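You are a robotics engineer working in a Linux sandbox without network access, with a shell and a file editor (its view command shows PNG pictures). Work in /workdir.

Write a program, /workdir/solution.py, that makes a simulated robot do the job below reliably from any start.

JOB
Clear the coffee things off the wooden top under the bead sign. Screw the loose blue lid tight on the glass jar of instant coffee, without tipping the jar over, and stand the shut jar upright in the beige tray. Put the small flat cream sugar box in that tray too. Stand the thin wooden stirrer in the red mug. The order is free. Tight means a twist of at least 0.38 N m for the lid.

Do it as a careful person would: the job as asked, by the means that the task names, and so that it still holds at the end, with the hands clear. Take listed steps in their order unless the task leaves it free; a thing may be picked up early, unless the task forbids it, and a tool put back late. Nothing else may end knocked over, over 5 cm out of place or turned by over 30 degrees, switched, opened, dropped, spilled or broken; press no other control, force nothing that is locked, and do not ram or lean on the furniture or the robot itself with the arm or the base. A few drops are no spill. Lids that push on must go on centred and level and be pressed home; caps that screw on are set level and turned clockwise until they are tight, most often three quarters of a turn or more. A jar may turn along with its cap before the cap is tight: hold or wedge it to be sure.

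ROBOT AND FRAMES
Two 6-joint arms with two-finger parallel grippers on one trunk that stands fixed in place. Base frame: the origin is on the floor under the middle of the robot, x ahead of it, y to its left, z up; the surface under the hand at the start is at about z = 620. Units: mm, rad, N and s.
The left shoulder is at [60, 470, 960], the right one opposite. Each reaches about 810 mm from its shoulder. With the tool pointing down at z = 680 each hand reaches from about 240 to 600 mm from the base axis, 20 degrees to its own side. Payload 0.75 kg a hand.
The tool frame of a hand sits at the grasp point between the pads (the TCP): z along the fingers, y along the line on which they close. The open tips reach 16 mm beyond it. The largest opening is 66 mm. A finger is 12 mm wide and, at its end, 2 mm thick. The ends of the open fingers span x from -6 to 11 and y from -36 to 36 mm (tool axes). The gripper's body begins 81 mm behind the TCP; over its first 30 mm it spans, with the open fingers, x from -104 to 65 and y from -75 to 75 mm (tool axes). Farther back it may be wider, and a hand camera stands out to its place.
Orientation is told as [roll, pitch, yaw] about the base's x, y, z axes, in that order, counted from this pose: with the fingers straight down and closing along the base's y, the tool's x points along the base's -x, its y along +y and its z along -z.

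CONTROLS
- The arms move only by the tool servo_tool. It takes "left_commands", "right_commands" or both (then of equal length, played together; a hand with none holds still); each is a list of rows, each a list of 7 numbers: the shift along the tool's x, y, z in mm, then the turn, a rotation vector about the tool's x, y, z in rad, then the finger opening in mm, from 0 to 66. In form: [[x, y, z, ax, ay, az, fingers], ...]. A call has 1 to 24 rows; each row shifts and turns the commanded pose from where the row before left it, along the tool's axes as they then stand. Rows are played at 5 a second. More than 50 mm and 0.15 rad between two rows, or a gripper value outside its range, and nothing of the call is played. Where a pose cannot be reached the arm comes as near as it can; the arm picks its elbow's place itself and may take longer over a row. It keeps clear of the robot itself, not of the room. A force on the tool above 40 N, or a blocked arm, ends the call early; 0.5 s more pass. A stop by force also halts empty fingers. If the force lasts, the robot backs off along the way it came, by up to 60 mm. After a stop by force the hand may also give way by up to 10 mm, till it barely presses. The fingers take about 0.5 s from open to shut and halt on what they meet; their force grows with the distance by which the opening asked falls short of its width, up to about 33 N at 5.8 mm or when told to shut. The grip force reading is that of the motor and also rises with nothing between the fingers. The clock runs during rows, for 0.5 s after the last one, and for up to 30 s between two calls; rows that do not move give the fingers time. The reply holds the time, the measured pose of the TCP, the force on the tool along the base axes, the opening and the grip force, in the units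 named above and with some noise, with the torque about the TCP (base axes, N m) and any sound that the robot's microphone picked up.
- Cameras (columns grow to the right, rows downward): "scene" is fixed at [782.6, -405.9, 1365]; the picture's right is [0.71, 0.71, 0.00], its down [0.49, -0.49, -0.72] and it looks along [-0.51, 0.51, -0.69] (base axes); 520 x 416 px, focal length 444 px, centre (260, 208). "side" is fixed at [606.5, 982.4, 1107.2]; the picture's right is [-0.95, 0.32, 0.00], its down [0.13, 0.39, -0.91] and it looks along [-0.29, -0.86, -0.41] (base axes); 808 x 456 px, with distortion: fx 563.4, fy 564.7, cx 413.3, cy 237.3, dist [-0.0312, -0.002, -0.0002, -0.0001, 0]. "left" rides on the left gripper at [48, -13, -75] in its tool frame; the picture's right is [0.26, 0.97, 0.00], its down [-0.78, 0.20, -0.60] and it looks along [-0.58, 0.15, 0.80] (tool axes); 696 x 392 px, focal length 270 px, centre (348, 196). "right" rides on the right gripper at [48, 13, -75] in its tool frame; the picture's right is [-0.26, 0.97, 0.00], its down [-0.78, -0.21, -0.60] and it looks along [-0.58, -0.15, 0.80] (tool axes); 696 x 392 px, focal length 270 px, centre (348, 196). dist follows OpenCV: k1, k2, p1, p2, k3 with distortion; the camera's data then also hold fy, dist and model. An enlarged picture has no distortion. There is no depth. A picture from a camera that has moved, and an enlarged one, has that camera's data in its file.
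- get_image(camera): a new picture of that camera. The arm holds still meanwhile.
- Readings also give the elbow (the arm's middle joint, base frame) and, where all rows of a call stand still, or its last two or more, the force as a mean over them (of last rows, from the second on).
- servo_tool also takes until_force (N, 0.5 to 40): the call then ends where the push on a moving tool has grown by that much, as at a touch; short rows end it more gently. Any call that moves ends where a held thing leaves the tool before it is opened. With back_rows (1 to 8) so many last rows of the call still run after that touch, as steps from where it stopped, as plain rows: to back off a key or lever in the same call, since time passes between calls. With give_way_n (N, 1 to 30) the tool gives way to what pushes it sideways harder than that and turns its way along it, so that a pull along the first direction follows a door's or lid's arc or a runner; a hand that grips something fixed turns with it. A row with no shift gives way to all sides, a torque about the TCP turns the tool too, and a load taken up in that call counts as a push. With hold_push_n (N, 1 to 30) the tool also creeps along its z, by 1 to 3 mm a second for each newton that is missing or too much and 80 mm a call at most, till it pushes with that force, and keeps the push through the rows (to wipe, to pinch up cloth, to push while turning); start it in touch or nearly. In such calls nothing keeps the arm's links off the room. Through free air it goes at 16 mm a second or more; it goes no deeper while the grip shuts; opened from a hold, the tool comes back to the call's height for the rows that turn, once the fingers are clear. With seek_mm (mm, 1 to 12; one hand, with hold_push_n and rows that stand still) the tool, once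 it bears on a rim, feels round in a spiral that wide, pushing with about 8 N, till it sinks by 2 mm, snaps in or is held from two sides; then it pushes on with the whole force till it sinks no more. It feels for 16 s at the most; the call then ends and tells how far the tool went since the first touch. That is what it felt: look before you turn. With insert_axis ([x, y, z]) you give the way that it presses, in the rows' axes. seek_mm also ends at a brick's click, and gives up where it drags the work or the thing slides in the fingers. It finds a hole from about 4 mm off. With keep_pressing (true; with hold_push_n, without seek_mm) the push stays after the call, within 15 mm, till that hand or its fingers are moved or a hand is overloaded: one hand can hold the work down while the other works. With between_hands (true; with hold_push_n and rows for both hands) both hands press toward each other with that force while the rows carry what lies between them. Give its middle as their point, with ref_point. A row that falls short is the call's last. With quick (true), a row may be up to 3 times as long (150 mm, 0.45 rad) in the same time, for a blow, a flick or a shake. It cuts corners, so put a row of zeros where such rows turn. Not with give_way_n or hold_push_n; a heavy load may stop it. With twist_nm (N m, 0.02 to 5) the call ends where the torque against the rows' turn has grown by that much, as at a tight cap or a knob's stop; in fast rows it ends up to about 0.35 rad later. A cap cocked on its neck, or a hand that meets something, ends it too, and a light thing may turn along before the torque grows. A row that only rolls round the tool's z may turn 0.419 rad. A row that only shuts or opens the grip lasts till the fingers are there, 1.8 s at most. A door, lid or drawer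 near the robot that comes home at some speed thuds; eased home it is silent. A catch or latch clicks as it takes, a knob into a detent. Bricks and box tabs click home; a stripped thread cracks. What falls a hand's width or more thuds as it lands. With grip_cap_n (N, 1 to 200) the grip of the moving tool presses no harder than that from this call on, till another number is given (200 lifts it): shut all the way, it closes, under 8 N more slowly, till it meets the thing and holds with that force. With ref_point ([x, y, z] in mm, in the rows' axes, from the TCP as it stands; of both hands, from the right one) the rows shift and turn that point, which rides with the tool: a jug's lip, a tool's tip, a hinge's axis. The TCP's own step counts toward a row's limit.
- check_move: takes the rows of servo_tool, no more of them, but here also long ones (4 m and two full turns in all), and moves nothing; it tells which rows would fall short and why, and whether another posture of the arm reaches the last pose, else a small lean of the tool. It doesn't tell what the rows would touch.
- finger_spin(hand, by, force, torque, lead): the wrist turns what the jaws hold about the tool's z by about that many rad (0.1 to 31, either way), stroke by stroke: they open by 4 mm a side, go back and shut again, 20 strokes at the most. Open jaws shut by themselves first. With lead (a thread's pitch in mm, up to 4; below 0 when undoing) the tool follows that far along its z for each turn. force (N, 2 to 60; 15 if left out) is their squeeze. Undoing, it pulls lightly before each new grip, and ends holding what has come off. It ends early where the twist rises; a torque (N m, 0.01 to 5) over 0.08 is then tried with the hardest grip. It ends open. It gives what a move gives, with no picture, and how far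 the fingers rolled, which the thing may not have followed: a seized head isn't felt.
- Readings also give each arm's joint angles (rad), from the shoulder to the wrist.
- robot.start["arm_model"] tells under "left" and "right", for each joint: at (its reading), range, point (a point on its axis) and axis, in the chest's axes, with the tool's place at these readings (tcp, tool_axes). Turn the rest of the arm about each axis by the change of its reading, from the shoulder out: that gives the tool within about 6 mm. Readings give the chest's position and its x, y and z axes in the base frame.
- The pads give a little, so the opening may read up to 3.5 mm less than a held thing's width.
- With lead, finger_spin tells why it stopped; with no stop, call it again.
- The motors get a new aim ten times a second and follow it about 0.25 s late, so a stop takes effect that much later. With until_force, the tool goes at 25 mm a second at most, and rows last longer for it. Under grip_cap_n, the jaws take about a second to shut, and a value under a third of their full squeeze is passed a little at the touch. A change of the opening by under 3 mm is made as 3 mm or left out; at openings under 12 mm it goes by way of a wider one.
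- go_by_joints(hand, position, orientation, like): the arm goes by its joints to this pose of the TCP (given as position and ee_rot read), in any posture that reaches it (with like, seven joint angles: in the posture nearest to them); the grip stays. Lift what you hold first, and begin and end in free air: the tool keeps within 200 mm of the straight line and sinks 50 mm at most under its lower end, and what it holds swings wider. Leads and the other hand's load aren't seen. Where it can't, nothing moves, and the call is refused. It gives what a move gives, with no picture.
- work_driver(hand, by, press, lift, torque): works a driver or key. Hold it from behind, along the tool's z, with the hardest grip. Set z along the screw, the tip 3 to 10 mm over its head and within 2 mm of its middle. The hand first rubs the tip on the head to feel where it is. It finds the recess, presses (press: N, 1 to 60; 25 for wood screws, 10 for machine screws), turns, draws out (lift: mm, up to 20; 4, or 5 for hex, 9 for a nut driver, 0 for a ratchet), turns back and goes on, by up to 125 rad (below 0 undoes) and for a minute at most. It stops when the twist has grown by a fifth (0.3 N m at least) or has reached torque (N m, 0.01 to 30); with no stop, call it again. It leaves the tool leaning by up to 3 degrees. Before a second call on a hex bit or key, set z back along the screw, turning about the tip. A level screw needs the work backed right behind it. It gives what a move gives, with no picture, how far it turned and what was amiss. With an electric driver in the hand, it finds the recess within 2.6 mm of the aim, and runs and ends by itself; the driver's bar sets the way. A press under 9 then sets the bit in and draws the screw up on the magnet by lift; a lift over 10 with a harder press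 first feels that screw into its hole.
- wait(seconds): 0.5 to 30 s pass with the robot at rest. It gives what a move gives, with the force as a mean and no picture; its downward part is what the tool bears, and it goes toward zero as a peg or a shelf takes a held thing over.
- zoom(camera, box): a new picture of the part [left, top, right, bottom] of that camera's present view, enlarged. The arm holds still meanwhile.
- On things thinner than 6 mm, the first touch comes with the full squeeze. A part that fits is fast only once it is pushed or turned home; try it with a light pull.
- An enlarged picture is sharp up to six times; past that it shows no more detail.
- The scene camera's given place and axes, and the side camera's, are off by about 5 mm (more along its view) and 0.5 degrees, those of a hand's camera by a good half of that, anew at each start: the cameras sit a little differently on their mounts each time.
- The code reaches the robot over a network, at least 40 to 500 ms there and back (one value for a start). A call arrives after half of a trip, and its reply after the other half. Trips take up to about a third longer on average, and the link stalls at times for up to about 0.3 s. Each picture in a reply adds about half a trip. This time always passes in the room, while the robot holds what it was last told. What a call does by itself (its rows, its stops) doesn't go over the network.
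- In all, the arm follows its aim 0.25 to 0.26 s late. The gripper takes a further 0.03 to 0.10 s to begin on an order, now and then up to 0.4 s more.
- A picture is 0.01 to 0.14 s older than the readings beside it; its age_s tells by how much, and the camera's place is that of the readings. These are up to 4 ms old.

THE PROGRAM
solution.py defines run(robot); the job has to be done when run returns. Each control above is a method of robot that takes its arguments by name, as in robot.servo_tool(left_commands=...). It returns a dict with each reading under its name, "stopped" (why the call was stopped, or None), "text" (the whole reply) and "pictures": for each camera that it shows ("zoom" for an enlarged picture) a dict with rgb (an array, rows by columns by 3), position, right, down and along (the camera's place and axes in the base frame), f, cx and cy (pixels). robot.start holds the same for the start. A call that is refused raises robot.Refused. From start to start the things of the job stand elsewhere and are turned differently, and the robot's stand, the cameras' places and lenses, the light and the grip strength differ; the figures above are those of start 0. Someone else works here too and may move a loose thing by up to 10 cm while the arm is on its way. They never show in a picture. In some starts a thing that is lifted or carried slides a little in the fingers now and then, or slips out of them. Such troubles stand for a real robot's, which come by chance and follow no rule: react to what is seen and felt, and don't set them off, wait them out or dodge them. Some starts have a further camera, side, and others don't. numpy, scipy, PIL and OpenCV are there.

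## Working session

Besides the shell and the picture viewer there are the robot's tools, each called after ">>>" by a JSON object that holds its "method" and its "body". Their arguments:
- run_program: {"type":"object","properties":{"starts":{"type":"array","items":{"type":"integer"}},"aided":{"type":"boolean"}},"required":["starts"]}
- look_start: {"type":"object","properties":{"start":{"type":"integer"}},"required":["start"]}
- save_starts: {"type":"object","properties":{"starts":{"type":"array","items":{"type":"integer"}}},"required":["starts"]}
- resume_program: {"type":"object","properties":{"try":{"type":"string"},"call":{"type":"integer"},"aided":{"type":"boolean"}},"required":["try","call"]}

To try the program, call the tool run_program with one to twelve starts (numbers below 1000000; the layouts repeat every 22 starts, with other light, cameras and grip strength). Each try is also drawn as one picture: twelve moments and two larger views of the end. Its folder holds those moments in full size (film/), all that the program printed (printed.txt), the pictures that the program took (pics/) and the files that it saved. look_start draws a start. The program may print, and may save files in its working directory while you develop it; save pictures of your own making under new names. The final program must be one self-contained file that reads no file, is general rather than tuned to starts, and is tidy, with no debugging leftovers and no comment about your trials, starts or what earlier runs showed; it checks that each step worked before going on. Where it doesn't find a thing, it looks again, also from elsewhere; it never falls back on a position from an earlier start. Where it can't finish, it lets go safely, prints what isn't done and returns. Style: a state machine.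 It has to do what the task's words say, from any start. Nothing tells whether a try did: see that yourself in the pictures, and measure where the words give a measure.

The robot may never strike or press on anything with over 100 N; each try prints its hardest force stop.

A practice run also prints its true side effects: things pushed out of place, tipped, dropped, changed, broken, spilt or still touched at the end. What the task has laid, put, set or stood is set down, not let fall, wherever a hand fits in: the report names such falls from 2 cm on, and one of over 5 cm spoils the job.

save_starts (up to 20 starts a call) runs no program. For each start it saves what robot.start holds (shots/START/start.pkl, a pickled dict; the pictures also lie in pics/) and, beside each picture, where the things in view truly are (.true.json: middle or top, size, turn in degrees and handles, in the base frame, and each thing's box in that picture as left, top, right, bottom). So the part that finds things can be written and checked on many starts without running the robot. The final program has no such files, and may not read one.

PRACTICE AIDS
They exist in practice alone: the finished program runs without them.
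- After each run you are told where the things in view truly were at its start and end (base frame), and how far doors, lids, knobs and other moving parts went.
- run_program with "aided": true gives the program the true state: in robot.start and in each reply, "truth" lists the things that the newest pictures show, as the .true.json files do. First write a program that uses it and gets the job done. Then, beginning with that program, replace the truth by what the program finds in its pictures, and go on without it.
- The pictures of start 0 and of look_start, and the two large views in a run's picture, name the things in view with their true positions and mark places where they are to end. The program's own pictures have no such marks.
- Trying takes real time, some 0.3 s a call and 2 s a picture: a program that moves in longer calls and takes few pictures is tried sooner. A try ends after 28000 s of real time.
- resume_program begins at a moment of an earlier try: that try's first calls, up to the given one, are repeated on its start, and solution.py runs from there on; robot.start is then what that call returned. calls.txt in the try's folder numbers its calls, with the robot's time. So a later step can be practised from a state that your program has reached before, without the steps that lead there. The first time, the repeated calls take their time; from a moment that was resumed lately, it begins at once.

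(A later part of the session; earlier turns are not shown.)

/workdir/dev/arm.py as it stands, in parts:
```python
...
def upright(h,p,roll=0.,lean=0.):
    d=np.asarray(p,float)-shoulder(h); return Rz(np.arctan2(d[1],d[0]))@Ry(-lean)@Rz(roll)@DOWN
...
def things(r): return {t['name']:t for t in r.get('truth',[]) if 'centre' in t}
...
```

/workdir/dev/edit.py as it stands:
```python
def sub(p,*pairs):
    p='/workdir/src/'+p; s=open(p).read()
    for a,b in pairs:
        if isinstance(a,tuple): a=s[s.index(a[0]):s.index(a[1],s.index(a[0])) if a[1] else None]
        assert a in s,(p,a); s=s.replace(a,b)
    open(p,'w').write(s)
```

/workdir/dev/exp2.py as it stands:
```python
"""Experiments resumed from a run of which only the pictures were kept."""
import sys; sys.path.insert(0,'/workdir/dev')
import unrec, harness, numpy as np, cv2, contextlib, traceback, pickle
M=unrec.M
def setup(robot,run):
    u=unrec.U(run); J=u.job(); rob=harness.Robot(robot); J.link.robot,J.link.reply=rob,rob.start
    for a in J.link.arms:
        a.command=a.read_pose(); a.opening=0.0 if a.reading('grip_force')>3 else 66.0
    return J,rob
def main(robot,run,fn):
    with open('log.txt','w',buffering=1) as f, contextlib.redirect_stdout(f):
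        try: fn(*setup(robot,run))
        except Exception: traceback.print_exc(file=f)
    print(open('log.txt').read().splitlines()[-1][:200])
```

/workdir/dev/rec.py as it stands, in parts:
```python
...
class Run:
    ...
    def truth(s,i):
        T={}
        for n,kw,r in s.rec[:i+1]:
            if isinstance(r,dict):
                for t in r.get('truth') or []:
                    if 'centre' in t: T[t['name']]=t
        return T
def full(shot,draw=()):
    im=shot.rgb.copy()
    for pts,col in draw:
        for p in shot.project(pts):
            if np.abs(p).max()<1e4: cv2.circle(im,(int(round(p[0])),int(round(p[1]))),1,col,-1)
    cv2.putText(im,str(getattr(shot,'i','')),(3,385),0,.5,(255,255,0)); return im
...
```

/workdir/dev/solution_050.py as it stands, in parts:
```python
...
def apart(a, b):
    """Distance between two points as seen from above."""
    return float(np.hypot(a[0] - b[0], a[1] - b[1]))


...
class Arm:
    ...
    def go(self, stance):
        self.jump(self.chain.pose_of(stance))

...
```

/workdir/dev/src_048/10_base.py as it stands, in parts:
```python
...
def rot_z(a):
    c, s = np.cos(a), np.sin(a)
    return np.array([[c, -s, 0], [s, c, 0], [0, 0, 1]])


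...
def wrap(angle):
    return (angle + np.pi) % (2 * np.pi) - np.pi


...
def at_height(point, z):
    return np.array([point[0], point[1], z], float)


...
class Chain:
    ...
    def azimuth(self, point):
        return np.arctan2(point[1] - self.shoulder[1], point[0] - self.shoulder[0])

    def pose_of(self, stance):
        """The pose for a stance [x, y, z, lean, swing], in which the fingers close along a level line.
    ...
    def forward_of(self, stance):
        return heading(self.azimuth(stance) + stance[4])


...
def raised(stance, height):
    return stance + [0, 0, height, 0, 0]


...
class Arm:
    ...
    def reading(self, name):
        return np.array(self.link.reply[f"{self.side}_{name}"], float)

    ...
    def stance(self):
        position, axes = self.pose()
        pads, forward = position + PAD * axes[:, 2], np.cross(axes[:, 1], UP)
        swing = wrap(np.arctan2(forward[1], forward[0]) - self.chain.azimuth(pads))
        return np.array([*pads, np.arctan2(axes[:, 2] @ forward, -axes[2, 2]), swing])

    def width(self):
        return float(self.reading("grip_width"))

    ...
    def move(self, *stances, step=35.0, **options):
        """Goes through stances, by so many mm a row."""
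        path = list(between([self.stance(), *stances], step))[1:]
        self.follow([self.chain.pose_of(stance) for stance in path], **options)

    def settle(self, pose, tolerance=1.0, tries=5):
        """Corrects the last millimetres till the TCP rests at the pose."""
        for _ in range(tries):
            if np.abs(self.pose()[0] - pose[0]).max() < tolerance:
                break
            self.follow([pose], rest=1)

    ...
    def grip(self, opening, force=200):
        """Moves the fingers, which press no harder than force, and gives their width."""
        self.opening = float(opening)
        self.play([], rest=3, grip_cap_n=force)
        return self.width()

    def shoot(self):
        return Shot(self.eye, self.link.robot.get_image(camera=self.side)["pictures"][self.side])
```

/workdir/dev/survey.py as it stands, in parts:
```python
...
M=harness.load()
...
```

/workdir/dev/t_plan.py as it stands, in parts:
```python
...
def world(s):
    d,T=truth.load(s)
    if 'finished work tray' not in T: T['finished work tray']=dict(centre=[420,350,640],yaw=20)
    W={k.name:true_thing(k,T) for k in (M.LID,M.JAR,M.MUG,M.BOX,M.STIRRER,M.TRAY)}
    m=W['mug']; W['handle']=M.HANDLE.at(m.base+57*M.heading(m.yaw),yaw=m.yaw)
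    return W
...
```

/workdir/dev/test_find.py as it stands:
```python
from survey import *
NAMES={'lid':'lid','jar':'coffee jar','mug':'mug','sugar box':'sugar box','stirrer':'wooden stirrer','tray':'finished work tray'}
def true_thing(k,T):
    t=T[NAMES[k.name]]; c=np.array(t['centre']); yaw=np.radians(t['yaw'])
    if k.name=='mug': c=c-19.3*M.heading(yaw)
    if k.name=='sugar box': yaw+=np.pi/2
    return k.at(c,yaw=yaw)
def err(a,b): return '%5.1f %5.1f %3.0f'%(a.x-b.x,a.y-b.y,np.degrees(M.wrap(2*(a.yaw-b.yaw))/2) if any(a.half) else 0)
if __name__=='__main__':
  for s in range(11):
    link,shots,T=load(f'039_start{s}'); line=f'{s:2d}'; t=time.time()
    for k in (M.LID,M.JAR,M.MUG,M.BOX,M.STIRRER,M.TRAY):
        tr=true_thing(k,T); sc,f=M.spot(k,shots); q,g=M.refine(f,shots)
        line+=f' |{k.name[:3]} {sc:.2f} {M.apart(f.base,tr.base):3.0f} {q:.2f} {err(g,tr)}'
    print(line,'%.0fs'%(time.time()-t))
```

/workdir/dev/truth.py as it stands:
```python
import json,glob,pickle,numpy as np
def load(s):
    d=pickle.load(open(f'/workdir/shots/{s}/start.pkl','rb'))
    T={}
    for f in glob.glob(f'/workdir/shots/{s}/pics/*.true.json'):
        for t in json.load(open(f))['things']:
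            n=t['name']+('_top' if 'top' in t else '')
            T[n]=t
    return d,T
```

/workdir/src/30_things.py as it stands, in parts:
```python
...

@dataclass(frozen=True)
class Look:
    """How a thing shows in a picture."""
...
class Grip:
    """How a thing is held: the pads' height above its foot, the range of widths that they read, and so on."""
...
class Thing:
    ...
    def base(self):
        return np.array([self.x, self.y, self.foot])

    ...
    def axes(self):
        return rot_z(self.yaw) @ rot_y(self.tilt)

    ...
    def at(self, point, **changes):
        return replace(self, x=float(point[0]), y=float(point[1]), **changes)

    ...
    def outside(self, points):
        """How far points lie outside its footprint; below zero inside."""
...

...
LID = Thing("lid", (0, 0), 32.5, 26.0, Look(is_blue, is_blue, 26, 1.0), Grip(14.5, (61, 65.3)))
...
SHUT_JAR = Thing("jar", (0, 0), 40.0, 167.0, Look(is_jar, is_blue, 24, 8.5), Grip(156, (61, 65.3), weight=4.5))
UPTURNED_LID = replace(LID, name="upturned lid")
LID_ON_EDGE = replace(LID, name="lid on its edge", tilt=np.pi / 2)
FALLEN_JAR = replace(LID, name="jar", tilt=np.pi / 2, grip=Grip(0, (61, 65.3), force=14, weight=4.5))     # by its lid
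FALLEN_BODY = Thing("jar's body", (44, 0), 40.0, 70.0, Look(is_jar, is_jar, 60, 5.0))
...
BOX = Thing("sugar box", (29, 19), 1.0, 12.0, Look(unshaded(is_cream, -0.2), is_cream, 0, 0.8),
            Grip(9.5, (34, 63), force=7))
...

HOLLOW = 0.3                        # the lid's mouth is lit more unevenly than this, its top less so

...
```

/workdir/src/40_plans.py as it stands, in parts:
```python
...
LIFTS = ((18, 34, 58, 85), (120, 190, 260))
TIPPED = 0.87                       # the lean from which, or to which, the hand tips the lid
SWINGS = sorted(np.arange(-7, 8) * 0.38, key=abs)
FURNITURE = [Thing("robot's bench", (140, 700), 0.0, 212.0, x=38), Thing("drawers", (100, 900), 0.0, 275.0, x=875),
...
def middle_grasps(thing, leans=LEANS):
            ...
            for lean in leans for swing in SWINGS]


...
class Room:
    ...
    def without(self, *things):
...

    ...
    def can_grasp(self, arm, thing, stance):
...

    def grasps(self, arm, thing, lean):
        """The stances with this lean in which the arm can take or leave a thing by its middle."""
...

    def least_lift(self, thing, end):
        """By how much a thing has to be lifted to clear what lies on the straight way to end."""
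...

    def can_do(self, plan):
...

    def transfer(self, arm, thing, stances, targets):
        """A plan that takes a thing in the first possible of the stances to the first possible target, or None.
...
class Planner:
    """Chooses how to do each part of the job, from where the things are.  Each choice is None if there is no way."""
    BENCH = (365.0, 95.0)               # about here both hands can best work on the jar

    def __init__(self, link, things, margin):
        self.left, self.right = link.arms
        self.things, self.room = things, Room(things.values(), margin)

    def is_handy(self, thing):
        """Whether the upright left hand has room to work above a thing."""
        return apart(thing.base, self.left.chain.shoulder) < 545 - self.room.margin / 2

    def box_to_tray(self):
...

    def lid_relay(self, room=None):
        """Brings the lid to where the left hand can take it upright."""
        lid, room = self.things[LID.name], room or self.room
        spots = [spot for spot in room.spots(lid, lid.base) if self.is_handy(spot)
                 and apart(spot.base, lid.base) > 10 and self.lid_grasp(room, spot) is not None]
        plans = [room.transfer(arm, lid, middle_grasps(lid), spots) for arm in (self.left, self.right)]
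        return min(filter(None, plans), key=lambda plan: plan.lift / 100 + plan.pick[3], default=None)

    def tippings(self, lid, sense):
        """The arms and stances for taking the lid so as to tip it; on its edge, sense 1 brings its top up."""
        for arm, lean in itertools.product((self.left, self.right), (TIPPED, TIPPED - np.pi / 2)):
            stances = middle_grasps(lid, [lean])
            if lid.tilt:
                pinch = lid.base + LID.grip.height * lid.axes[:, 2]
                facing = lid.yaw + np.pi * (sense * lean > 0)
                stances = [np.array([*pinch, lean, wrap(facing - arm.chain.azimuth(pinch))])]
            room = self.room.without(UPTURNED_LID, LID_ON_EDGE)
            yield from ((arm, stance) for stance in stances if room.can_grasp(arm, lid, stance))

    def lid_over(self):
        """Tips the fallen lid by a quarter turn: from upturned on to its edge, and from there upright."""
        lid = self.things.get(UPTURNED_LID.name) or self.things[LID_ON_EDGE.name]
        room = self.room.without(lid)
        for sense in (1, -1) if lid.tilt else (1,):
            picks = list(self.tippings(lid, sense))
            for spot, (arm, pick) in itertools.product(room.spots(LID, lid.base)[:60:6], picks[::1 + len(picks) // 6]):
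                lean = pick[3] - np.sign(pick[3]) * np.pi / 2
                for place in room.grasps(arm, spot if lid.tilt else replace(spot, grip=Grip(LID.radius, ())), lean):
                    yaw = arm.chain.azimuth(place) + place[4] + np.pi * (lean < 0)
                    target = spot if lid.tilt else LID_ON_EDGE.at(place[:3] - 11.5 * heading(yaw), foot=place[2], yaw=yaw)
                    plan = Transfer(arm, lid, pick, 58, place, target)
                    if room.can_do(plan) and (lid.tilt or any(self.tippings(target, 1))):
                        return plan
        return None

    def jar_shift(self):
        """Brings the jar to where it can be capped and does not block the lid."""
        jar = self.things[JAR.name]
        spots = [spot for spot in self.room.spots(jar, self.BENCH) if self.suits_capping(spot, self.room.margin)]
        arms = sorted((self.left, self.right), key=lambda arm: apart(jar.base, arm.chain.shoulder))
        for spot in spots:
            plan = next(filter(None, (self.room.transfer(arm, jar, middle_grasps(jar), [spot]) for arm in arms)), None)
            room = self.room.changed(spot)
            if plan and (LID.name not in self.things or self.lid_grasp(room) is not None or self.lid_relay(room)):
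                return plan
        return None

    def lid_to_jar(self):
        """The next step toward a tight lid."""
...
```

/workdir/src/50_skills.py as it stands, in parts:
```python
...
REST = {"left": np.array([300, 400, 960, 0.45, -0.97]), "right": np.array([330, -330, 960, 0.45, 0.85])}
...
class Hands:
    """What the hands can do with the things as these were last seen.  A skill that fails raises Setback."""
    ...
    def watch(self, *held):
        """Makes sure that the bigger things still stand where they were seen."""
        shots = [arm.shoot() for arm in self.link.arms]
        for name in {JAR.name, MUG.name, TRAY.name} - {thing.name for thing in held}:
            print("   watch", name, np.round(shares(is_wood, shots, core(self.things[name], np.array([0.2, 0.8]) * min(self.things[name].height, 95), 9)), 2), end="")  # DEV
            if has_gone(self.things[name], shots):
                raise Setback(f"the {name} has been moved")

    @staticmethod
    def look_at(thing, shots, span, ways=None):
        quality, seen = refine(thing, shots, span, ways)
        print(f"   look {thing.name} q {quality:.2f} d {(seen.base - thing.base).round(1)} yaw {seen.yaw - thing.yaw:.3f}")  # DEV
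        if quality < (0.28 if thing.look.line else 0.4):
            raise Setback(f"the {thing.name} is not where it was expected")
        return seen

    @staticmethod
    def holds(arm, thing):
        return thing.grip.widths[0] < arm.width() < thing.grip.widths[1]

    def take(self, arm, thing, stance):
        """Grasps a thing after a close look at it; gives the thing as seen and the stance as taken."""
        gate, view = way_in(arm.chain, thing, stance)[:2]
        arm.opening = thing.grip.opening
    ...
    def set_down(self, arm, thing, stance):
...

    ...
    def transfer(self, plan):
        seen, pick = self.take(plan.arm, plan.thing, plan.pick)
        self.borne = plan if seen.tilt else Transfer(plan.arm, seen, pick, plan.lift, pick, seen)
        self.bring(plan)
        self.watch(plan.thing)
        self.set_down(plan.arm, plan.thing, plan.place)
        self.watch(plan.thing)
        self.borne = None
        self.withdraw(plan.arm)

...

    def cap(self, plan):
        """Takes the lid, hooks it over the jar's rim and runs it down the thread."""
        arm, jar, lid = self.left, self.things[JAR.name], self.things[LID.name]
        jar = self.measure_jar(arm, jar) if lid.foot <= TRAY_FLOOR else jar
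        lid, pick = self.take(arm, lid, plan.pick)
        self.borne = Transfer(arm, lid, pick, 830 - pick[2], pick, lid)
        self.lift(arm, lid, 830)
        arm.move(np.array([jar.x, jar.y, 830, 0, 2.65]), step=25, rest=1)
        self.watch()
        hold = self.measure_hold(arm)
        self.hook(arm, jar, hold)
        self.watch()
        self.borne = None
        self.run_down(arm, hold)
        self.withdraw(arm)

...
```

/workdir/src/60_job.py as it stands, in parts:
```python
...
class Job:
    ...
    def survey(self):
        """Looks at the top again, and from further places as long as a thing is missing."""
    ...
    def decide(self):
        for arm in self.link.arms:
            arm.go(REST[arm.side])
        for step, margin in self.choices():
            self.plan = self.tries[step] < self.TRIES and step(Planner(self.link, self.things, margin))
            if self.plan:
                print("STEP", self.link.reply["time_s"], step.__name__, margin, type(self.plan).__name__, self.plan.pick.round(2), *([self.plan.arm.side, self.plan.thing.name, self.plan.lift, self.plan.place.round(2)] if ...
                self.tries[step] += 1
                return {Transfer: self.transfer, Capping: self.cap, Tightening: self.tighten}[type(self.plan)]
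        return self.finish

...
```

```bash
cd /workdir; cat > dev/t_flip.py <<'E'
"""Plans for a lid that has fallen to a random place, upturned or on its edge."""
from t_plan import *
rng=np.random.default_rng(1); bad=n=0; t0=time.time()
for s in range(22):
    for kind in (M.UPTURNED_LID,M.LID_ON_EDGE):
        W=world(s); P=M.Planner(link,W,12); p=P.lid_to_jar()
        if isinstance(p,M.Transfer) and p.thing.name=='jar': W['jar']=p.target
        W.pop('lid'); W['sugar box']=M.BOX.at(W['finished work tray' if 0 else 'tray'].base,foot=624)
        while True:
            u=kind.at(np.array([360,50])+rng.normal(size=2)*[70,130],yaw=rng.uniform(-3,3)*bool(kind.tilt),foot=620+32.5*bool(kind.tilt))
            if u.x>275 and all(o.outside(u.base)>42 for o in W.values()): break
        W[u.name]=u; out=[]; t=time.time()
        for i in range(5):
            for m in M.MARGINS:
                p=M.Planner(link,W,m).lid_over()
                if p: break
            if not p: out.append('NONE'); bad+=1; break
            out.append(f'{m:.0f}{p.arm.side[0]}{p.pick[3]:+.1f}'); W.pop(p.thing.name); tg=p.target
            if p.thing.tilt and (p.arm.chain.forward_of(p.pick)@p.thing.axes[:,2])*p.pick[3]>0: tg=M.UPTURNED_LID.at(tg.base)
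            W[tg.name]=tg
            if tg.name=='lid': break
        n+=1; print(s,u.name[:4],u.base[:2].round(),'%.0f'%np.degrees(u.yaw),*out,'%.0fs'%(time.time()-t),flush=True)
print(bad,'of',n)
E
cd dev; timeout 560 python3 t_flip.py | paste - - 
```

```text
0 uptu [384. 157.] -0 12l-0.7 24l+0.9 24l+0.9 24l-0.7 1s	0 lid  [322. 126.] 17 10l-0.7 0s
1 uptu [308.  29.] -0 NONE 1s	1 lid  [305.  17.] 86 NONE 1s
2 uptu [341. 218.] 0 NONE 0s	2 lid  [406. -17.] -14 NONE 0s
3 uptu [382. -56.] 0 NONE 2s	3 lid  [325. 164.] 122 NONE 0s
4 uptu [291. -94.] -0 NONE 3s	4 lid  [339. -55.] 31 NONE 0s
5 uptu [276. 165.] 0 NONE 0s	5 lid  [420.  34.] 107 NONE 0s
6 uptu [ 290. -113.] -0 NONE 1s	6 lid  [301. -16.] 26 NONE 0s
7 uptu [397.  -3.] 0 NONE 1s	7 lid  [348. -60.] 144 NONE 0s
8 uptu [293.  51.] -0 NONE 0s	8 lid  [279. 158.] -70 NONE 0s
9 uptu [286. -67.] -0 NONE 2s	9 lid  [343. -32.] -36 NONE 0s
10 uptu [375. -27.] 0 NONE 1s	10 lid  [ 372. -167.] 162 24r-0.7 NONE 2s
11 uptu [ 320. -103.] -0 4r+0.9 24r+0.9 4r+0.9 24r+0.9 4r+0.9 4s	11 lid  [295. 423.] 120 NONE 0s
12 uptu [280. -51.] 0 NONE 1s	12 lid  [446. 175.] -8 NONE 0s
13 uptu [ 363. -160.] 0 NONE 2s	13 lid  [488. 313.] 35 4l-0.7 12l-0.7 12l-0.7 1s
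14 uptu [343. -23.] 0 NONE 0s	14 lid  [278.  -7.] 155 NONE 0s
15 uptu [313. -18.] -0 NONE 2s	15 lid  [396. -99.] 157 12r-0.7 0s
16 uptu [281.  62.] -0 NONE 0s	16 lid  [ 374. -159.] 83 12r-0.7 NONE 2s
17 uptu [ 318. -150.] -0 4r+0.9 24r+0.9 4r+0.9 24r+0.9 4r+0.9 5s	17 lid  [408. -11.] -13 NONE 0s
18 uptu [288.  55.] -0 NONE 0s	18 lid  [296. -31.] 147 12r-0.7 NONE 2s
19 uptu [329.  13.] 0 NONE 2s	19 lid  [ 313. -131.] 50 NONE 0s
20 uptu [299. 180.] 0 12l+0.9 4l+0.9 1s	20 lid  [338. -27.] 160 NONE 0s
21 uptu [420. -13.] -0 NONE 1s	21 lid  [370.  12.] 41 NONE 0s
37 of 44	
```

```bash
cd /workdir; python3 - <<'E'
import sys; sys.path.insert(0,'dev')
from edit import sub
sub('30_things.py',
('''UPTURNED_LID = replace(LID, name="upturned lid")
LID_ON_EDGE = replace(LID, name="lid on its edge", tilt=np.pi / 2)
''','''UPTURNED_LID = replace(LID, name="upturned lid", grip=Grip(15, (61, 65.3), force=9))
LID_ON_EDGE = replace(UPTURNED_LID, name="lid on its edge", tilt=np.pi / 2)
'''))
sub('40_plans.py',
("TIPPED = 0.87                       # the lean from which, or to which, the hand tips the lid\n",""),
('''@dataclass
class Capping:''','''class Rolling(Transfer):
    """A plan to take the fallen lid, tip it with the hand and roll it on over its edge, till it is upright."""

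    def roll(self):
        """The stances in which the lid, swivelling between the pads, rolls on the table to its place."""
        tipping, pinch = self.place[3] - self.pick[3], self.thing.grip.height
        way = -np.sign(tipping) * self.arm.chain.forward_of(self.place)
        stances = []
        for angle in np.linspace(self.thing.tilt + abs(tipping), 2.85, 14):
            corner, depth = (0, pinch) if angle < np.pi / 2 else (LID.height, pinch - LID.height)
            ahead, up = rot_z(-angle)[:2, :2] @ [-LID.radius, depth]
            pads = at_height(self.place, self.target.foot + up) + (ahead + corner - 42) * way
            swing = self.place[4] + self.arm.chain.azimuth(self.place) - self.arm.chain.azimuth(pads)
            stances.append(np.array([*pads, self.place[3], swing]))
        return stances

    def legs(self):
        roll = self.roll()
        return [[self.pick, raised(self.pick, self.lift), raised(roll[0], self.pick[2] + self.lift - roll[0][2]),
                 roll[0], roll[-1]]]


@dataclass
class Capping:'''),
(('    def tippings(self','    def jar_shift(self):'),'''    def lid_over(self):
        """Rolls the fallen lid upright, or else brings it to where that can be done."""
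        lid = self.things.get(UPTURNED_LID.name) or self.things[LID_ON_EDGE.name]
        spots = [LID.at(spot.base) for spot in self.room.spots(replace(lid, radius=45), lid.base)]
        room = self.room.without(lid)
        for arm, (pick, lean) in ((arm, way) for arm in (self.left, self.right) for way in tippings(arm.chain, lid)):
            for spot in spots[::3] if room.can_grasp(arm, lid, pick) else ():
                lift = max(40, self.room.least_lift(lid, spot.base) + 25)
                for place in room.grasps(arm, spot, lean) if lift < 100 else ():
                    plan = Rolling(arm, lid, pick, lift, place, spot)
                    if room.can_do(plan):
                        return plan
        return None if lid.tilt else self.lid_relay(lid=lid)

    def jar_shift(self):'''),
('''@dataclass
class Transfer:''','''def tippings(chain, lid):
    """Stances for a fallen lid, each with the lean to which the hand has to tip it for it to roll upright."""
    if not lid.tilt:
        return [(stance, after) for lean, after in ((1.0, 0.0), (0.0, 1.0)) for stance in middle_grasps(lid, [lean])]
    pinch = lid.top - lid.grip.height * lid.axes[:, 2]
    return [(np.array([*pinch, lean, wrap(lid.yaw + end - chain.azimuth(pinch))]), lean + tipping)
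            for lean in LEANS for end, tipping in ((0, 0.35), (np.pi, -0.35)) if -0.2 < lean + tipping < 1.1]


@dataclass
class Transfer:'''),
('''    def lid_relay(self, room=None):
        """Brings the lid to where the left hand can take it upright."""
        lid, room = self.things[LID.name], room or self.room''','''    def lid_relay(self, room=None, lid=None):
        """Brings the lid to where the left hand can take it upright."""
        lid, room = lid or self.things[LID.name], room or self.room'''))
E
python3 - <<'E'
s=open('/workdir/dev/t_flip.py').read()
s=s.replace("            if p.thing.tilt and (p.arm.chain.forward_of(p.pick)@p.thing.axes[:,2])*p.pick[3]>0: tg=M.UPTURNED_LID.at(tg.base)\n","").replace("{p.arm.side[0]}","{type(p).__name__[0]}{p.arm.side[0]}")
open('/workdir/dev/t_flip.py','w').write(s)
E
cd dev; timeout 560 python3 t_flip.py | paste - - 
```

```text
Traceback (most recent call last):
  File "/workdir/dev/t_flip.py", line 2, in <module>
    from t_plan import *
  File "/workdir/dev/t_plan.py", line 1, in <module>
    from survey import *
  File "/workdir/dev/survey.py", line 4, in <module>
    M=harness.load()
  File "/workdir/dev/harness.py", line 56, in load
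    exec(compile(src,'main.py','exec'),m.__dict__); return m
         ~~~~~~~^^^^^^^^^^^^^^^^^^^^^^
  File "main.py", line 1151
    def jar_shift(self):    def jar_shift(self):
                            ^^^
SyntaxError: invalid syntax
```

```bash
cd /workdir; sed -i 's/    def jar_shift(self):    def jar_shift(self):/    def jar_shift(self):/' src/40_plans.py; cd dev; timeout 560 python3 t_flip.py | paste - - 
```

```text
0 uptu [384. 157.] -0 24Tl+0.0 24Tl+0.0 24Tl+0.0 24Tl+0.0 24Tl+0.0 4s	0 lid  [322. 126.] 17 10Rl+0.5 0s
1 uptu [308.  29.] -0 12Tr+0.6 24Rr+1.0 1s	1 lid  [305.  17.] 86 24Rr+0.6 0s
2 uptu [341. 218.] 0 24Tl+0.0 24Tl+0.0 24Tl+0.0 24Tl+0.0 24Tl+0.0 2s	2 lid  [406. -17.] -14 NONE 0s
3 uptu [382. -56.] 0 24Rr+0.0 0s	3 lid  [325. 164.] 122 4Rl+0.2 0s
4 uptu [291. -94.] -0 24Rr+1.0 0s	4 lid  [339. -55.] 31 24Rr+0.0 0s
5 uptu [276. 165.] 0 12Tl+0.2 24Tl+0.0 24Tl+0.2 24Tl+0.2 24Tl+0.2 2s	5 lid  [420.  34.] 107 NONE 0s
6 uptu [ 290. -113.] -0 24Rr+1.0 0s	6 lid  [301. -16.] 26 12Rr+0.2 0s
7 uptu [397.  -3.] 0 12Tr+0.5 12Tl+0.0 12Rr+0.0 3s	7 lid  [348. -60.] 144 24Rr+0.0 0s
8 uptu [293.  51.] -0 10Tr+0.5 12Tl+0.0 12Tl+0.0 12Tl+0.0 12Tl+0.0 3s	8 lid  [279. 158.] -70 NONE 0s
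9 uptu [286. -67.] -0 24Rr+1.0 0s	9 lid  [343. -32.] -36 24Rr+0.3 0s
10 uptu [375. -27.] 0 24Rr+1.0 0s	10 lid  [ 372. -167.] 162 24Rr+0.0 0s
11 uptu [ 320. -103.] -0 24Rr+1.0 0s	11 lid  [295. 423.] 120 NONE 0s
12 uptu [280. -51.] 0 12Tr+0.0 12Tr+0.2 12Tl+0.0 12Tr+0.2 12Tl+0.0 9s	12 lid  [446. 175.] -8 12Rl+0.0 0s
13 uptu [ 363. -160.] 0 12Rr+0.0 2s	13 lid  [488. 313.] 35 12Rl+0.0 0s
14 uptu [343. -23.] 0 12Tr+0.2 12Tl+0.0 12Tl+0.0 12Tl+0.0 12Tl+0.0 3s	14 lid  [278.  -7.] 155 12Rr+0.2 0s
15 uptu [313. -18.] -0 24Rr+0.0 0s	15 lid  [396. -99.] 157 24Rr+0.0 0s
16 uptu [281.  62.] -0 12Tr+0.6 24Rr+1.0 1s	16 lid  [ 374. -159.] 83 24Rr+0.2 0s
17 uptu [ 318. -150.] -0 24Rr+1.0 0s	17 lid  [408. -11.] -13 NONE 0s
18 uptu [288.  55.] -0 12Tr+0.5 24Rr+1.0 1s	18 lid  [296. -31.] 147 24Rr+0.2 0s
19 uptu [329.  13.] 0 12Rr+1.0 1s	19 lid  [ 313. -131.] 50 24Rr+0.0 0s
20 uptu [299. 180.] 0 24Tl+0.3 24Tl+0.0 24Tl+0.0 24Tl+0.0 24Tl+0.0 3s	20 lid  [338. -27.] 160 12Rr+0.2 0s
21 uptu [420. -13.] -0 12Tr+0.6 24Rr+1.0 1s	21 lid  [370.  12.] 41 4Rr+0.5 0s
5 of 44	
```

```bash
cd /workdir; python3 - <<'E'
import sys; sys.path.insert(0,'dev')
from edit import sub
sub('50_skills.py',
('''        self.set_down(plan.arm, plan.thing, plan.place)
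        self.watch(plan.thing)
        self.borne = None
''','''        if isinstance(plan, Rolling):
            self.borne = None
            self.roll(plan.arm, plan.roll())
        else:
            self.set_down(plan.arm, plan.thing, plan.place)
            self.watch(plan.thing)
            self.borne = None
'''),
('''    def cap(self, plan):''','''    @staticmethod
    def roll(arm, stances):
        """Presses the tipped lid lightly on the table and rolls it over."""
        arm.move(raised(stances[0], 8), step=15)
        arm.settle(arm.chain.pose_of(raised(stances[0], 8)), tolerance=1.5, tries=3)
        arm.move(raised(stances[0], 2), *(raised(stance, -3) for stance in stances[1:]), step=5, rest=1, free=False)

    def cap(self, plan):'''))
sub('60_job.py',("return {Transfer: self.transfer, Capping: self.cap, Tightening: self.tighten}[type(self.plan)]",
"return {Capping: self.cap, Tightening: self.tighten}.get(type(self.plan), self.transfer)"))
E
cat > dev/e_roll.py <<'E'
from exp2 import *
def fn(J,rob):
    H=J.hands; J.set_down={'sugar box'}
    def show(t,a):
        a.shoot(); l=rob.truth['lid']; print(t,a.stance().round(1),a.width(),l['centre'],l['yaw'],l['tilt'],a.reading('force'))
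    def roll(arm,st):
        arm.move(M.raised(st[0],8),step=15); arm.settle(arm.chain.pose_of(M.raised(st[0],8)),tolerance=1.5,tries=3); show('above',arm)
        path=[M.raised(st[0],2)]+[M.raised(s,-3) for s in st[1:]]
        for i in range(0,14,2): arm.move(*path[i:i+2],step=5,free=False); show('z%.1f'%st[i+1][2],arm)
    H.roll=roll
    J.survey()
    for k in range(3):
        s=J.decide()
        if s!=J.transfer: break
        s(); J.survey()
        if 'lid' in J.things: break
E
cat > solution.py <<'E'
import sys; sys.path.insert(0,'/workdir/dev')
import exp2, e_roll
def run(robot): exp2.main(robot,'050_start50',e_roll.fn)
E
sed -n 225,232p runs/050_start50/calls.txt | tr '\n' ';'; sed -n 232,262p runs/050_start50/calls.txt | tr '\n' ';'
```

```text
225 272.7 s servo_tool;226 275.3 s servo_tool;227 275.4 s get_image;228 275.4 s get_image;229 277.9 s servo_tool;230 280.2 s servo_tool;231 280.3 s get_image;232 280.4 s get_image;232 280.4 s get_image;233 288.0 s go_by_joints;234 290.0 s go_by_joints;235 292.0 s go_by_joints;236 292.0 s get_image;237 292.1 s get_image;238 293.9 s servo_tool;239 293.9 s get_image;240 295.4 s servo_tool;241 295.4 s get_image;242 296.8 s servo_tool;243 298.2 s servo_tool;244 299.9 s servo_tool;245 301.7 s go_by_joints;246 302.4 s go_by_joints;247 304.6 s go_by_joints;248 305.6 s servo_tool;249 307.8 s go_by_joints;250 308.7 s servo_tool;251 308.8 s get_image;252 309.0 s get_image;253 310.8 s servo_tool;254 312.5 s servo_tool;255 312.6 s get_image;256 312.7 s get_image;257 314.7 s servo_tool;258 316.6 s servo_tool;259 316.7 s get_image;260 316.8 s get_image;261 318.8 s servo_tool;262 320.7 s servo_tool;
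```

>>> {"method": "resume_program", "body": {"try": "050_start50", "call": 194, "aided": true}}

```text
start 50: the program ran to its end; ended at 274 s after 32 calls; force stops 0; side effects: coffee jar/cap is still touched; picture: runs/054_start50/film.png
truly, at the start (base frame, mm): coffee jar middle [373.0, 69.0, 701.0], turned 120.0 degrees; wooden stirrer middle [443.0, -253.0, 622.0], turned -151.0 degrees; staff mug0 top [523.0, -54.0, 626.0], turned -56.0 degrees; finished work tray top [461.0, 395.0, 622.0], turned -115.0 degrees; sugar box middle [485.0, 128.0, 626.0], turned 1.0 degrees; lid middle [310.0, -40.0, 633.0], turned -90.0 degrees; mug middle [533.0, -70.0, 668.0], turned -56.0 degrees; finished work tray middle [461.0, 395.0, 640.0], turned -115.0 degrees; star charm middle [785.0, 265.0, 853.0], turned 148.0 degrees; button middle [787.0, 327.0, 853.0], turned -105.0 degrees; star charm middle [787.0, 229.0, 853.0], turned -88.0 degrees; button middle [787.0, 361.0, 853.0], turned 131.0 degrees; round bead middle [787.0, 167.0, 860.0], turned 165.0 degrees; round bead middle [787.0, 424.0, 860.0], turned -122.0 degrees; round bead middle [787.0, 133.0, 860.0], turned -71.0 degrees; round bead middle [787.0, 327.0, 787.0], turned -173.0 degrees
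truly, at the end (base frame, mm): coffee jar middle [383.0, 117.0, 701.0], turned 124.0 degrees; wooden stirrer middle [446.0, -254.0, 622.0], turned -154.0 degrees; staff mug0 top [523.0, -54.0, 626.0], turned -56.0 degrees; finished work tray top [461.0, 395.0, 622.0], turned -115.0 degrees; sugar box middle [438.0, 346.0, 630.0], turned -66.0 degrees; lid middle [461.0, -236.0, 637.0], turned 150.0 degrees; mug middle [533.0, -70.0, 668.0], turned -56.0 degrees; top plan chest drawer middle [509.0, 80.0, 532.0], slid to 0.0 (shut 0.0, open 613.0); finished work tray middle [461.0, 395.0, 640.0], turned -115.0 degrees; second bottom right small parts cabinet drawer middle [833.0, -281.0, 649.0], slid to 0.0 (shut 0.0, open 125.0); second bottom third small parts cabinet drawer middle [833.0, -184.0, 649.0], slid to 0.0 (shut 0.0, open 125.0); second third right small parts cabinet drawer middle [833.0, -281.0, 722.0], slid to 0.0 (shut 0.0, open 125.0); second plan chest drawer middle [509.0, 80.0, 431.0], slid to -0.0 (shut 0.0, open 613.0); second third third small parts cabinet drawer middle [833.0, -184.0, 722.0], slid to 0.0 (shut 0.0, open 125.0); second bottom second small parts cabinet drawer middle [833.0, -87.0, 649.0], slid to 0.0 (shut 0.0, open 125.0); second second right small parts cabinet drawer middle [833.0, -281.0, 795.0], slid to 0.0 (shut 0.0, open 125.0)
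truly, parts that move: top plan chest drawer slides from 0 (shut) to 613 (open) mm: 0 at the start, 0 to 0 on the way, 0 at the end; second plan chest drawer slides from 0 (shut) to 613 (open) mm: -0 at the start, -0 to -0 on the way, -0 at the end; capsule machine crank turns from 0 (shut) to 1110 (open) degrees: 0 at the start, 0 to 0 on the way, 0 at the end; top third small parts cabinet drawer slides from 0 (shut) to 125 (open) mm: 0 at the start, 0 to 0 on the way, 0 at the end; second top third small parts cabinet drawer slides from 0 (shut) to 125 (open) mm: 0 at the start, 0 to 0 on the way, 0 at the end; second top second small parts cabinet drawer slides from 0 (shut) to 125 (open) mm: 0 at the start, 0 to 0 on the way, 0 at the end; second second second small parts cabinet drawer slides from 0 (shut) to 125 (open) mm: 0 at the start, 0 to 0 on the way, 0 at the end; second second third small parts cabinet drawer slides from 0 (shut) to 125 (open) mm: 0 at the start, 0 to 0 on the way, 0 at the end
main.Setback: the fingers missed the upturned lid
```

```bash
cd /workdir; cp dev/solution_050.py solution.py; grep -v "score\|in mug\|lid on jar" runs/054_start50/log.txt | cut -c1-170
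```

```text
   hollow [0.29 0.58 0.88]
STEP 263.9 lid_over 12.0 Rolling [ 444.71 -244.64  635.      0.      0.  ] right upturned lid 41.0 [350.   -10.   634.5    1.     0.76]
   watch jar [0.]   watch mug [0.]   watch tray [0.]   look upturned lid q 0.73 d [2.4 1.6 0. ] yaw 0.000
   look upturned lid q 0.54 d [ 2.4 -0.3  0. ] yaw 0.000
   at grasp [-0.71  0.25  0.77  0.   -0.  ] [-13.4  -5.7   7.2]
   width 65.3 6.4
Traceback (most recent call last):
  File "/workdir/dev/exp2.py", line 12, in main
    try: fn(*setup(robot,run))
         ~~^^^^^^^^^^^^^^^^^^^
  File "/workdir/dev/e_roll.py", line 15, in fn
    s(); J.survey()
    ~^^
  File "main.py", line 1638, in transfer
    self.hands.transfer(self.plan)
    ~~~~~~~~~~~~~~~~~~~^^^^^^^^^^^
  File "main.py", line 1347, in transfer
    seen, pick = self.take(plan.arm, plan.thing, plan.pick)
                 ~~~~~~~~~^^^^^^^^^^^^^^^^^^^^^^^^^^^^^^^^^
  File "main.py", line 1278, in take
    raise Setback(f"the fingers missed the {thing.name}")
main.Setback: the fingers missed the upturned lid
```

```bash
cd /workdir; python3 - <<'E'
import sys; sys.path.insert(0,'dev')
from edit import sub
sub('30_things.py',("Grip(15, (61, 65.3), force=9)","Grip(15, (61, 67), force=9)"),("HOLLOW = 0.3  ","HOLLOW = 0.22 "))
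E
cat > solution.py <<'E'
import sys; sys.path.insert(0,'/workdir/dev')
import exp2, e_roll
def run(robot): exp2.main(robot,'050_start50',e_roll.fn)
E
```

```text
(no output)
```

>>> {"method": "resume_program", "body": {"try": "050_start50", "call": 194, "aided": true}}

```text
start 50: the program ran to its end; ended at 466 s after 204 calls; force stops 0; side effects: none; picture: runs/055_start50/film.png
truly, at the start (base frame, mm): coffee jar middle [373.0, 69.0, 701.0], turned 120.0 degrees; wooden stirrer middle [443.0, -253.0, 622.0], turned -151.0 degrees; staff mug0 top [523.0, -54.0, 626.0], turned -56.0 degrees; finished work tray top [461.0, 395.0, 622.0], turned -115.0 degrees; sugar box middle [485.0, 128.0, 626.0], turned 1.0 degrees; lid middle [310.0, -40.0, 633.0], turned -90.0 degrees; mug middle [533.0, -70.0, 668.0], turned -56.0 degrees; finished work tray middle [461.0, 395.0, 640.0], turned -115.0 degrees; star charm middle [785.0, 265.0, 853.0], turned 148.0 degrees; button middle [787.0, 327.0, 853.0], turned -105.0 degrees; star charm middle [787.0, 229.0, 853.0], turned -88.0 degrees; button middle [787.0, 361.0, 853.0], turned 131.0 degrees; round bead middle [787.0, 167.0, 860.0], turned 165.0 degrees; round bead middle [787.0, 424.0, 860.0], turned -122.0 degrees; round bead middle [787.0, 133.0, 860.0], turned -71.0 degrees; round bead middle [787.0, 327.0, 787.0], turned -173.0 degrees
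truly, at the end (base frame, mm): coffee jar middle [383.0, 117.0, 701.0], turned 124.0 degrees; wooden stirrer middle [448.0, -254.0, 622.0], turned -154.0 degrees; staff mug0 top [523.0, -54.0, 626.0], turned -56.0 degrees; finished work tray top [461.0, 395.0, 622.0], turned -115.0 degrees; sugar box middle [438.0, 346.0, 630.0], turned -66.0 degrees; mug middle [533.0, -70.0, 668.0], turned -56.0 degrees; lid middle [303.0, 34.0, 633.0], turned -176.0 degrees; finished work tray middle [461.0, 395.0, 640.0], turned -115.0 degrees; star charm middle [787.0, 229.0, 853.0], turned -88.0 degrees; round bead middle [787.0, 133.0, 860.0], turned -71.0 degrees; letter R bead middle [786.0, -6.0, 859.0], turned -62.0 degrees; button middle [787.0, 327.0, 853.0], turned -105.0 degrees; button middle [787.0, 230.0, 780.0], turned -156.0 degrees; star charm middle [785.0, 132.0, 780.0], turned -139.0 degrees; button middle [787.0, 361.0, 853.0], turned 131.0 degrees; top plan chest drawer middle [509.0, 80.0, 532.0], slid to 0.0 (shut 0.0, open 613.0)
truly, parts that move: capsule machine crank turns from 0 (shut) to 1110 (open) degrees: 0 at the start, 0 to 0 on the way, 0 at the end; top third small parts cabinet drawer slides from 0 (shut) to 125 (open) mm: 0 at the start, 0 to 0 on the way, 0 at the end; second top third small parts cabinet drawer slides from 0 (shut) to 125 (open) mm: 0 at the start, 0 to 0 on the way, 0 at the end; top plan chest drawer slides from 0 (shut) to 613 (open) mm: 0 at the start, 0 to 0 on the way, 0 at the end; second top second small parts cabinet drawer slides from 0 (shut) to 125 (open) mm: 0 at the start, 0 to 0 on the way, 0 at the end; second second second small parts cabinet drawer slides from 0 (shut) to 125 (open) mm: 0 at the start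, 0 to 0 on the way, 0 at the end; second second third small parts cabinet drawer slides from 0 (shut) to 125 (open) mm: 0 at the start, 0 to 0 on the way, 0 at the end; second top right small parts cabinet drawer slides from 0 (shut) to 125 (open) mm: 0 at the start, 0 to 0 on the way, 0 at the end
   stirrer 620 score 0.94 quality 1.00 [ 441.5 -257.3  620. ]
```

```bash
cd /workdir; cp dev/solution_050.py solution.py; grep -v "^   [tmjsw][a-z ]* 62[04] score\|in mug\|lid on jar" runs/055_start50/log.txt | cut -c1-170
```

```text
   lid score 0.85 quality [0.95] [ 444.7 -244.8  620. ] 0.0 0.0
   hollow [0.33 0.59 0.91]
STEP 264.3 lid_over 12.0 Rolling [ 444.71 -244.82  635.      0.      0.  ] right upturned lid 41.0 [350.   -10.   634.5    1.     0.76]
   watch jar [0. 0.]   watch mug [0.]   watch tray [0.]   look upturned lid q 0.73 d [2.5 1.9 0. ] yaw 0.000
   look upturned lid q 0.56 d [ 2.1 -0.5  0. ] yaw 0.000
   at grasp [-0.51 -1.36  0.7   0.    0.  ] [-12.8  -7.3   7.6]
   width 65.0 6.9
   lifted [-1.4 -0.7 -3.5 -0.  -0. ] -0.0 [ 12.9   7.4 -10.7]
   watch jar [0. 0.]   watch mug [0.]   watch tray [0. 0.]above [341.2  36.5 662.3   1.    0.7] 65.0 [347.0, 42.0, 669.0] -156.0 123 [  9.7   8.4 -13.8]
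z655.8 [341.   31.7 654.2   1.    0.7] 65.0 [347.0, 37.0, 661.0] -156.0 123 [0.5 2.4 4.1]
z654.3 [342.7  23.  651.9   1.    0.7] 65.0 [348.0, 29.0, 659.0] -156.0 122 [ 10.   11.1 -14.6]
z653.7 [345.   12.8 650.8   1.    0.7] 65.0 [351.0, 18.0, 658.0] -156.0 123 [  9.3  10.7 -15.2]
z654.1 [347.3   2.7 650.7   1.    0.7] 65.0 [353.0, 9.0, 657.0] -156.0 123 [  9.4  11.1 -15.5]
z651.8 [348.1  -6.5 648.1   1.    0.8] 65.0 [354.0, -1.0, 655.0] -156.0 123 [3.9 5.8 0.1]
z646.9 [350.1 -11.7 647.6   1.    0.8] 65.0 [356.0, -6.0, 655.0] -156.0 122 [4.1 5.6 2.5]
z639.9 [351.8 -17.3 643.1   1.    0.8] 63.7 [358.0, -11.0, 655.0] -159.0 115 [-8.6 -6.4 12.4]
   JAMMED
   lid score 0.78 quality [0.93] [346.4   8.6 620. ] 0.0 0.0
   hollow [0.94 0.88 0.54]
STEP 339.6 lid_over 24.0 Transfer [346.4    8.58 635.     0.6    0.38] right upturned lid 18 [305.     5.   635.     0.6    0.38]
   watch jar [0.   0.01]   watch mug [0. 0.]   watch tray [0.   0.03]   look upturned lid q 0.70 d [ 1.2 -0.5  0. ] yaw 0.000
   look upturned lid q 0.58 d [-0.3  0.3  0. ] yaw 0.000
   at grasp [-0.28  0.42 -0.75  0.01 -0.  ] [-6.  -9.6 11.2]
   width 65.0 6.8
   lifted [ 1.2  0.3 -0.1 -0.  -0. ] -0.0 [  7.4   7.9 -14.6]
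   watch jar [0. 0.]   watch mug [0.]   watch tray [0. 0.]   set down [ 0.22  0.36 -1.04  0.   -0.  ] [-5.5 -7.8 13. ]
   watch jar [0. 0.]   watch mug [0.]   watch tray [0. 0.]   JAMMED
   lid score 0.81 quality [1.] [305.3   7.5 620. ] 0.0 0.0
   hollow [0.96 0.99 0.66]
STEP 401.2 lid_over 24.0 Rolling [305.29   7.51 635.     1.     0.76] right upturned lid 40 [305.   -10.   634.5    0.     0.76]
   watch jar [0.]   watch mug [0.]   watch tray [0.   0.01]   look upturned lid q 0.60 d [ 0.4 -5.2  0. ] yaw 0.000
   look upturned lid q 0.49 d [0.5 0.8 0. ] yaw 0.000
   at grasp [ 1.23  0.35 -0.62  0.    0.  ] [-8.6 -9.9 10.6]
   width 64.7 6.0
   lifted [ 0.   0.7 -1.9 -0.  -0. ] -0.0 [  9.    8.2 -14.1]
   watch jar [0.]   watch mug [0.]   watch tray [0.]above [317.  -55.6 663.1  -0.    0.8] 64.7 [323.0, -51.0, 658.0] -153.0 122 [ 10.   16.4 -11.1]
z655.8 [313.1 -47.  659.    0.    0.8] 65.0 [319.0, -43.0, 655.0] -160.0 106 [ -9.9 -14.8  14.7]
z654.3 [309.6 -37.4 656.6   0.    0.8] 64.7 [316.0, -34.0, 653.0] -165.0 90 [-12.6 -19.2  15.8]
z653.7 [313.1 -31.9 654.3  -0.    0.8] 63.7 [320.0, -29.0, 653.0] -165.0 90 [-11.2 -21.   13.3]
z654.1 [312.7 -23.7 654.3   0.    0.8] 63.7 [320.0, -21.0, 653.0] -166.0 89 [ -9.6 -21.6  13.3]
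z651.8 [311.  -14.9 654.7   0.    0.8] 64.0 [318.0, -12.0, 654.0] -167.0 85 [ -8.1 -23.2  17.3]
z646.9 [306.4  -0.9 652.8   0.    0.8] 64.0 [313.0, 1.0, 655.0] -170.0 65 [ -9.2 -19.4  16.2]
z639.9 [303.4  10.1 648.    0.    0.7] 64.0 [310.0, 13.0, 652.0] -174.0 44 [-10.5 -17.9  14.4]
   JAMMED
   lid score 0.86 quality [1.] [296.8  31.  620. ] 0.0 0.0
   hollow [0.09 0.08]
```

```bash
cd /workdir; cmp solution.py dev/solution_050.py && echo fallback-ok
python3 - <<'E'
import sys; sys.path.insert(0,'dev')
from edit import sub
sub('40_plans.py',
(('    def lid_over(self):','    def jar_shift(self):'),'''    def lid_over(self):
        """Rolls the fallen lid upright, or else brings it nearer to where the right hand has room for that."""
        lid = self.things.get(UPTURNED_LID.name) or self.things[LID_ON_EDGE.name]
        spots = [LID.at(spot.base) for spot in self.room.spots(replace(lid, radius=45), lid.base)]
        room = self.room.without(lid)
        for arm, (pick, lean) in ((arm, way) for arm in (self.right, self.left) for way in tippings(arm.chain, lid)):
            for spot in spots[::3] if room.can_grasp(arm, lid, pick) else ():
                lift = max(40, self.room.least_lift(lid, spot.base) + 25)
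                for place in room.grasps(arm, spot, lean) if lift < 100 else ():
                    plan = Rolling(arm, lid, pick, lift, place, spot)
                    if room.can_do(plan):
                        return plan
        spots = [spot for spot in self.room.spots(lid, self.YARD)
                 if not lid.tilt and apart(spot.base, self.YARD) < apart(lid.base, self.YARD) - 25]
        plans = (self.room.transfer(arm, lid, middle_grasps(lid), spots) for arm in (self.right, self.left))
        return next(filter(None, plans), None)

'''),
("both hands can best work on the jar\n","both hands can best work on the jar\n    YARD = (320.0, -40.0)               # and here the right hand can best roll the lid over\n"),
('''    def lid_relay(self, room=None, lid=None):
        """Brings the lid to where the left hand can take it upright."""
        lid, room = lid or self.things[LID.name], room or self.room''','''    def lid_relay(self, room=None):
        """Brings the lid to where the left hand can take it upright."""
        lid, room = self.things[LID.name], room or self.room'''),
("np.linspace(self.thing.tilt + abs(tipping), 2.85, 14)","np.linspace(self.thing.tilt + abs(tipping), 2.9, 14)"))
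sub('50_skills.py',
("        arm.move(raised(stances[0], 2), *(raised(stance, -3) for stance in stances[1:]), step=5, rest=1, free=False)\n",
 "        arm.move(*(raised(stance, -5) for stance in stances), step=4, rest=2, free=False)\n"))
E
grep -c "def jar_shift" src/40_plans.py; cd dev; timeout 500 python3 t_flip.py | grep -v " lid  " | paste - - | cut -c1-170
cat > e_roll.py <<'E'
from exp2 import *
def fn(J,rob):
    H=J.hands; J.set_down={'sugar box'}; full=H.roll
    def show(t,a):
        a.shoot(); l=rob.truth['lid']; print(t,a.stance().round(1),a.width(),l['centre'],l['yaw'],l['tilt'],a.reading('force'))
    def part(arm,st): full(arm,st[:6]); show('PART',arm)
    def whole(arm,st): full(arm,st); show('WHOLE',arm)
    J.survey(); lid=J.things['upturned lid']; P=M.Planner(J.link,J.things,12); a=J.link.right
    for x in J.link.arms: x.go(M.REST[x.side])
    H.transfer(P.room.transfer(a,lid,M.middle_grasps(lid),P.room.spots(lid,(320,-40)))); J.survey()
    for k in range(4):
        H.roll=whole if k else part
        s=J.decide()
        if s!=J.transfer: break
        s(); J.survey(); print('TRUE',rob.truth['lid'])
        if 'lid' in J.things: break
E
cd ..; cat > solution.py <<'E'
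import sys; sys.path.insert(0,'/workdir/dev')
import exp2, e_roll
def run(robot): exp2.main(robot,'050_start50',e_roll.fn)
E
```

```text
fallback-ok
1
0 uptu [384. 157.] -0 24Tl+0.0 12Rl+0.0 1s	1 uptu [308.  29.] -0 12Tr+0.6 24Rr+0.0 1s
2 uptu [341. 218.] 0 24Tl+0.2 10Tl+0.5 10Tl+0.5 24Rr+1.0 3s	3 uptu [382. -56.] 0 24Rr+0.0 0s
4 uptu [291. -94.] -0 24Rr+1.0 0s	5 uptu [276. 165.] 0 10Tl+0.0 24Tr+0.2 12Rr+0.0 3s
6 uptu [ 290. -113.] -0 24Rr+1.0 0s	7 uptu [397.  -3.] 0 24Tr+0.5 12Rr+0.0 3s
8 uptu [293.  51.] -0 10Tr+0.5 NONE 3s	9 uptu [286. -67.] -0 24Rr+1.0 0s
10 uptu [375. -27.] 0 24Rr+1.0 0s	11 uptu [ 320. -103.] -0 24Rr+1.0 0s
12 uptu [280. -51.] 0 24Tr+0.0 NONE 6s	13 uptu [ 363. -160.] 0 24Tr+0.0 12Rr+0.0 3s
14 uptu [343. -23.] 0 24Tr+0.3 NONE 2s	15 uptu [313. -18.] -0 24Rr+0.0 0s
16 uptu [281.  62.] -0 12Tr+0.6 12Rr+0.0 2s	17 uptu [ 318. -150.] -0 24Rr+1.0 0s
18 uptu [288.  55.] -0 12Tr+0.5 10Rr+0.0 4s	19 uptu [329.  13.] 0 12Rr+1.0 1s
20 uptu [299. 180.] 0 10Tl+0.5 10Tl+0.5 24Rr+1.0 3s	21 uptu [420. -13.] -0 24Tr+0.6 24Tr+0.2 10Rr+0.0 4s
8 of 44	
```

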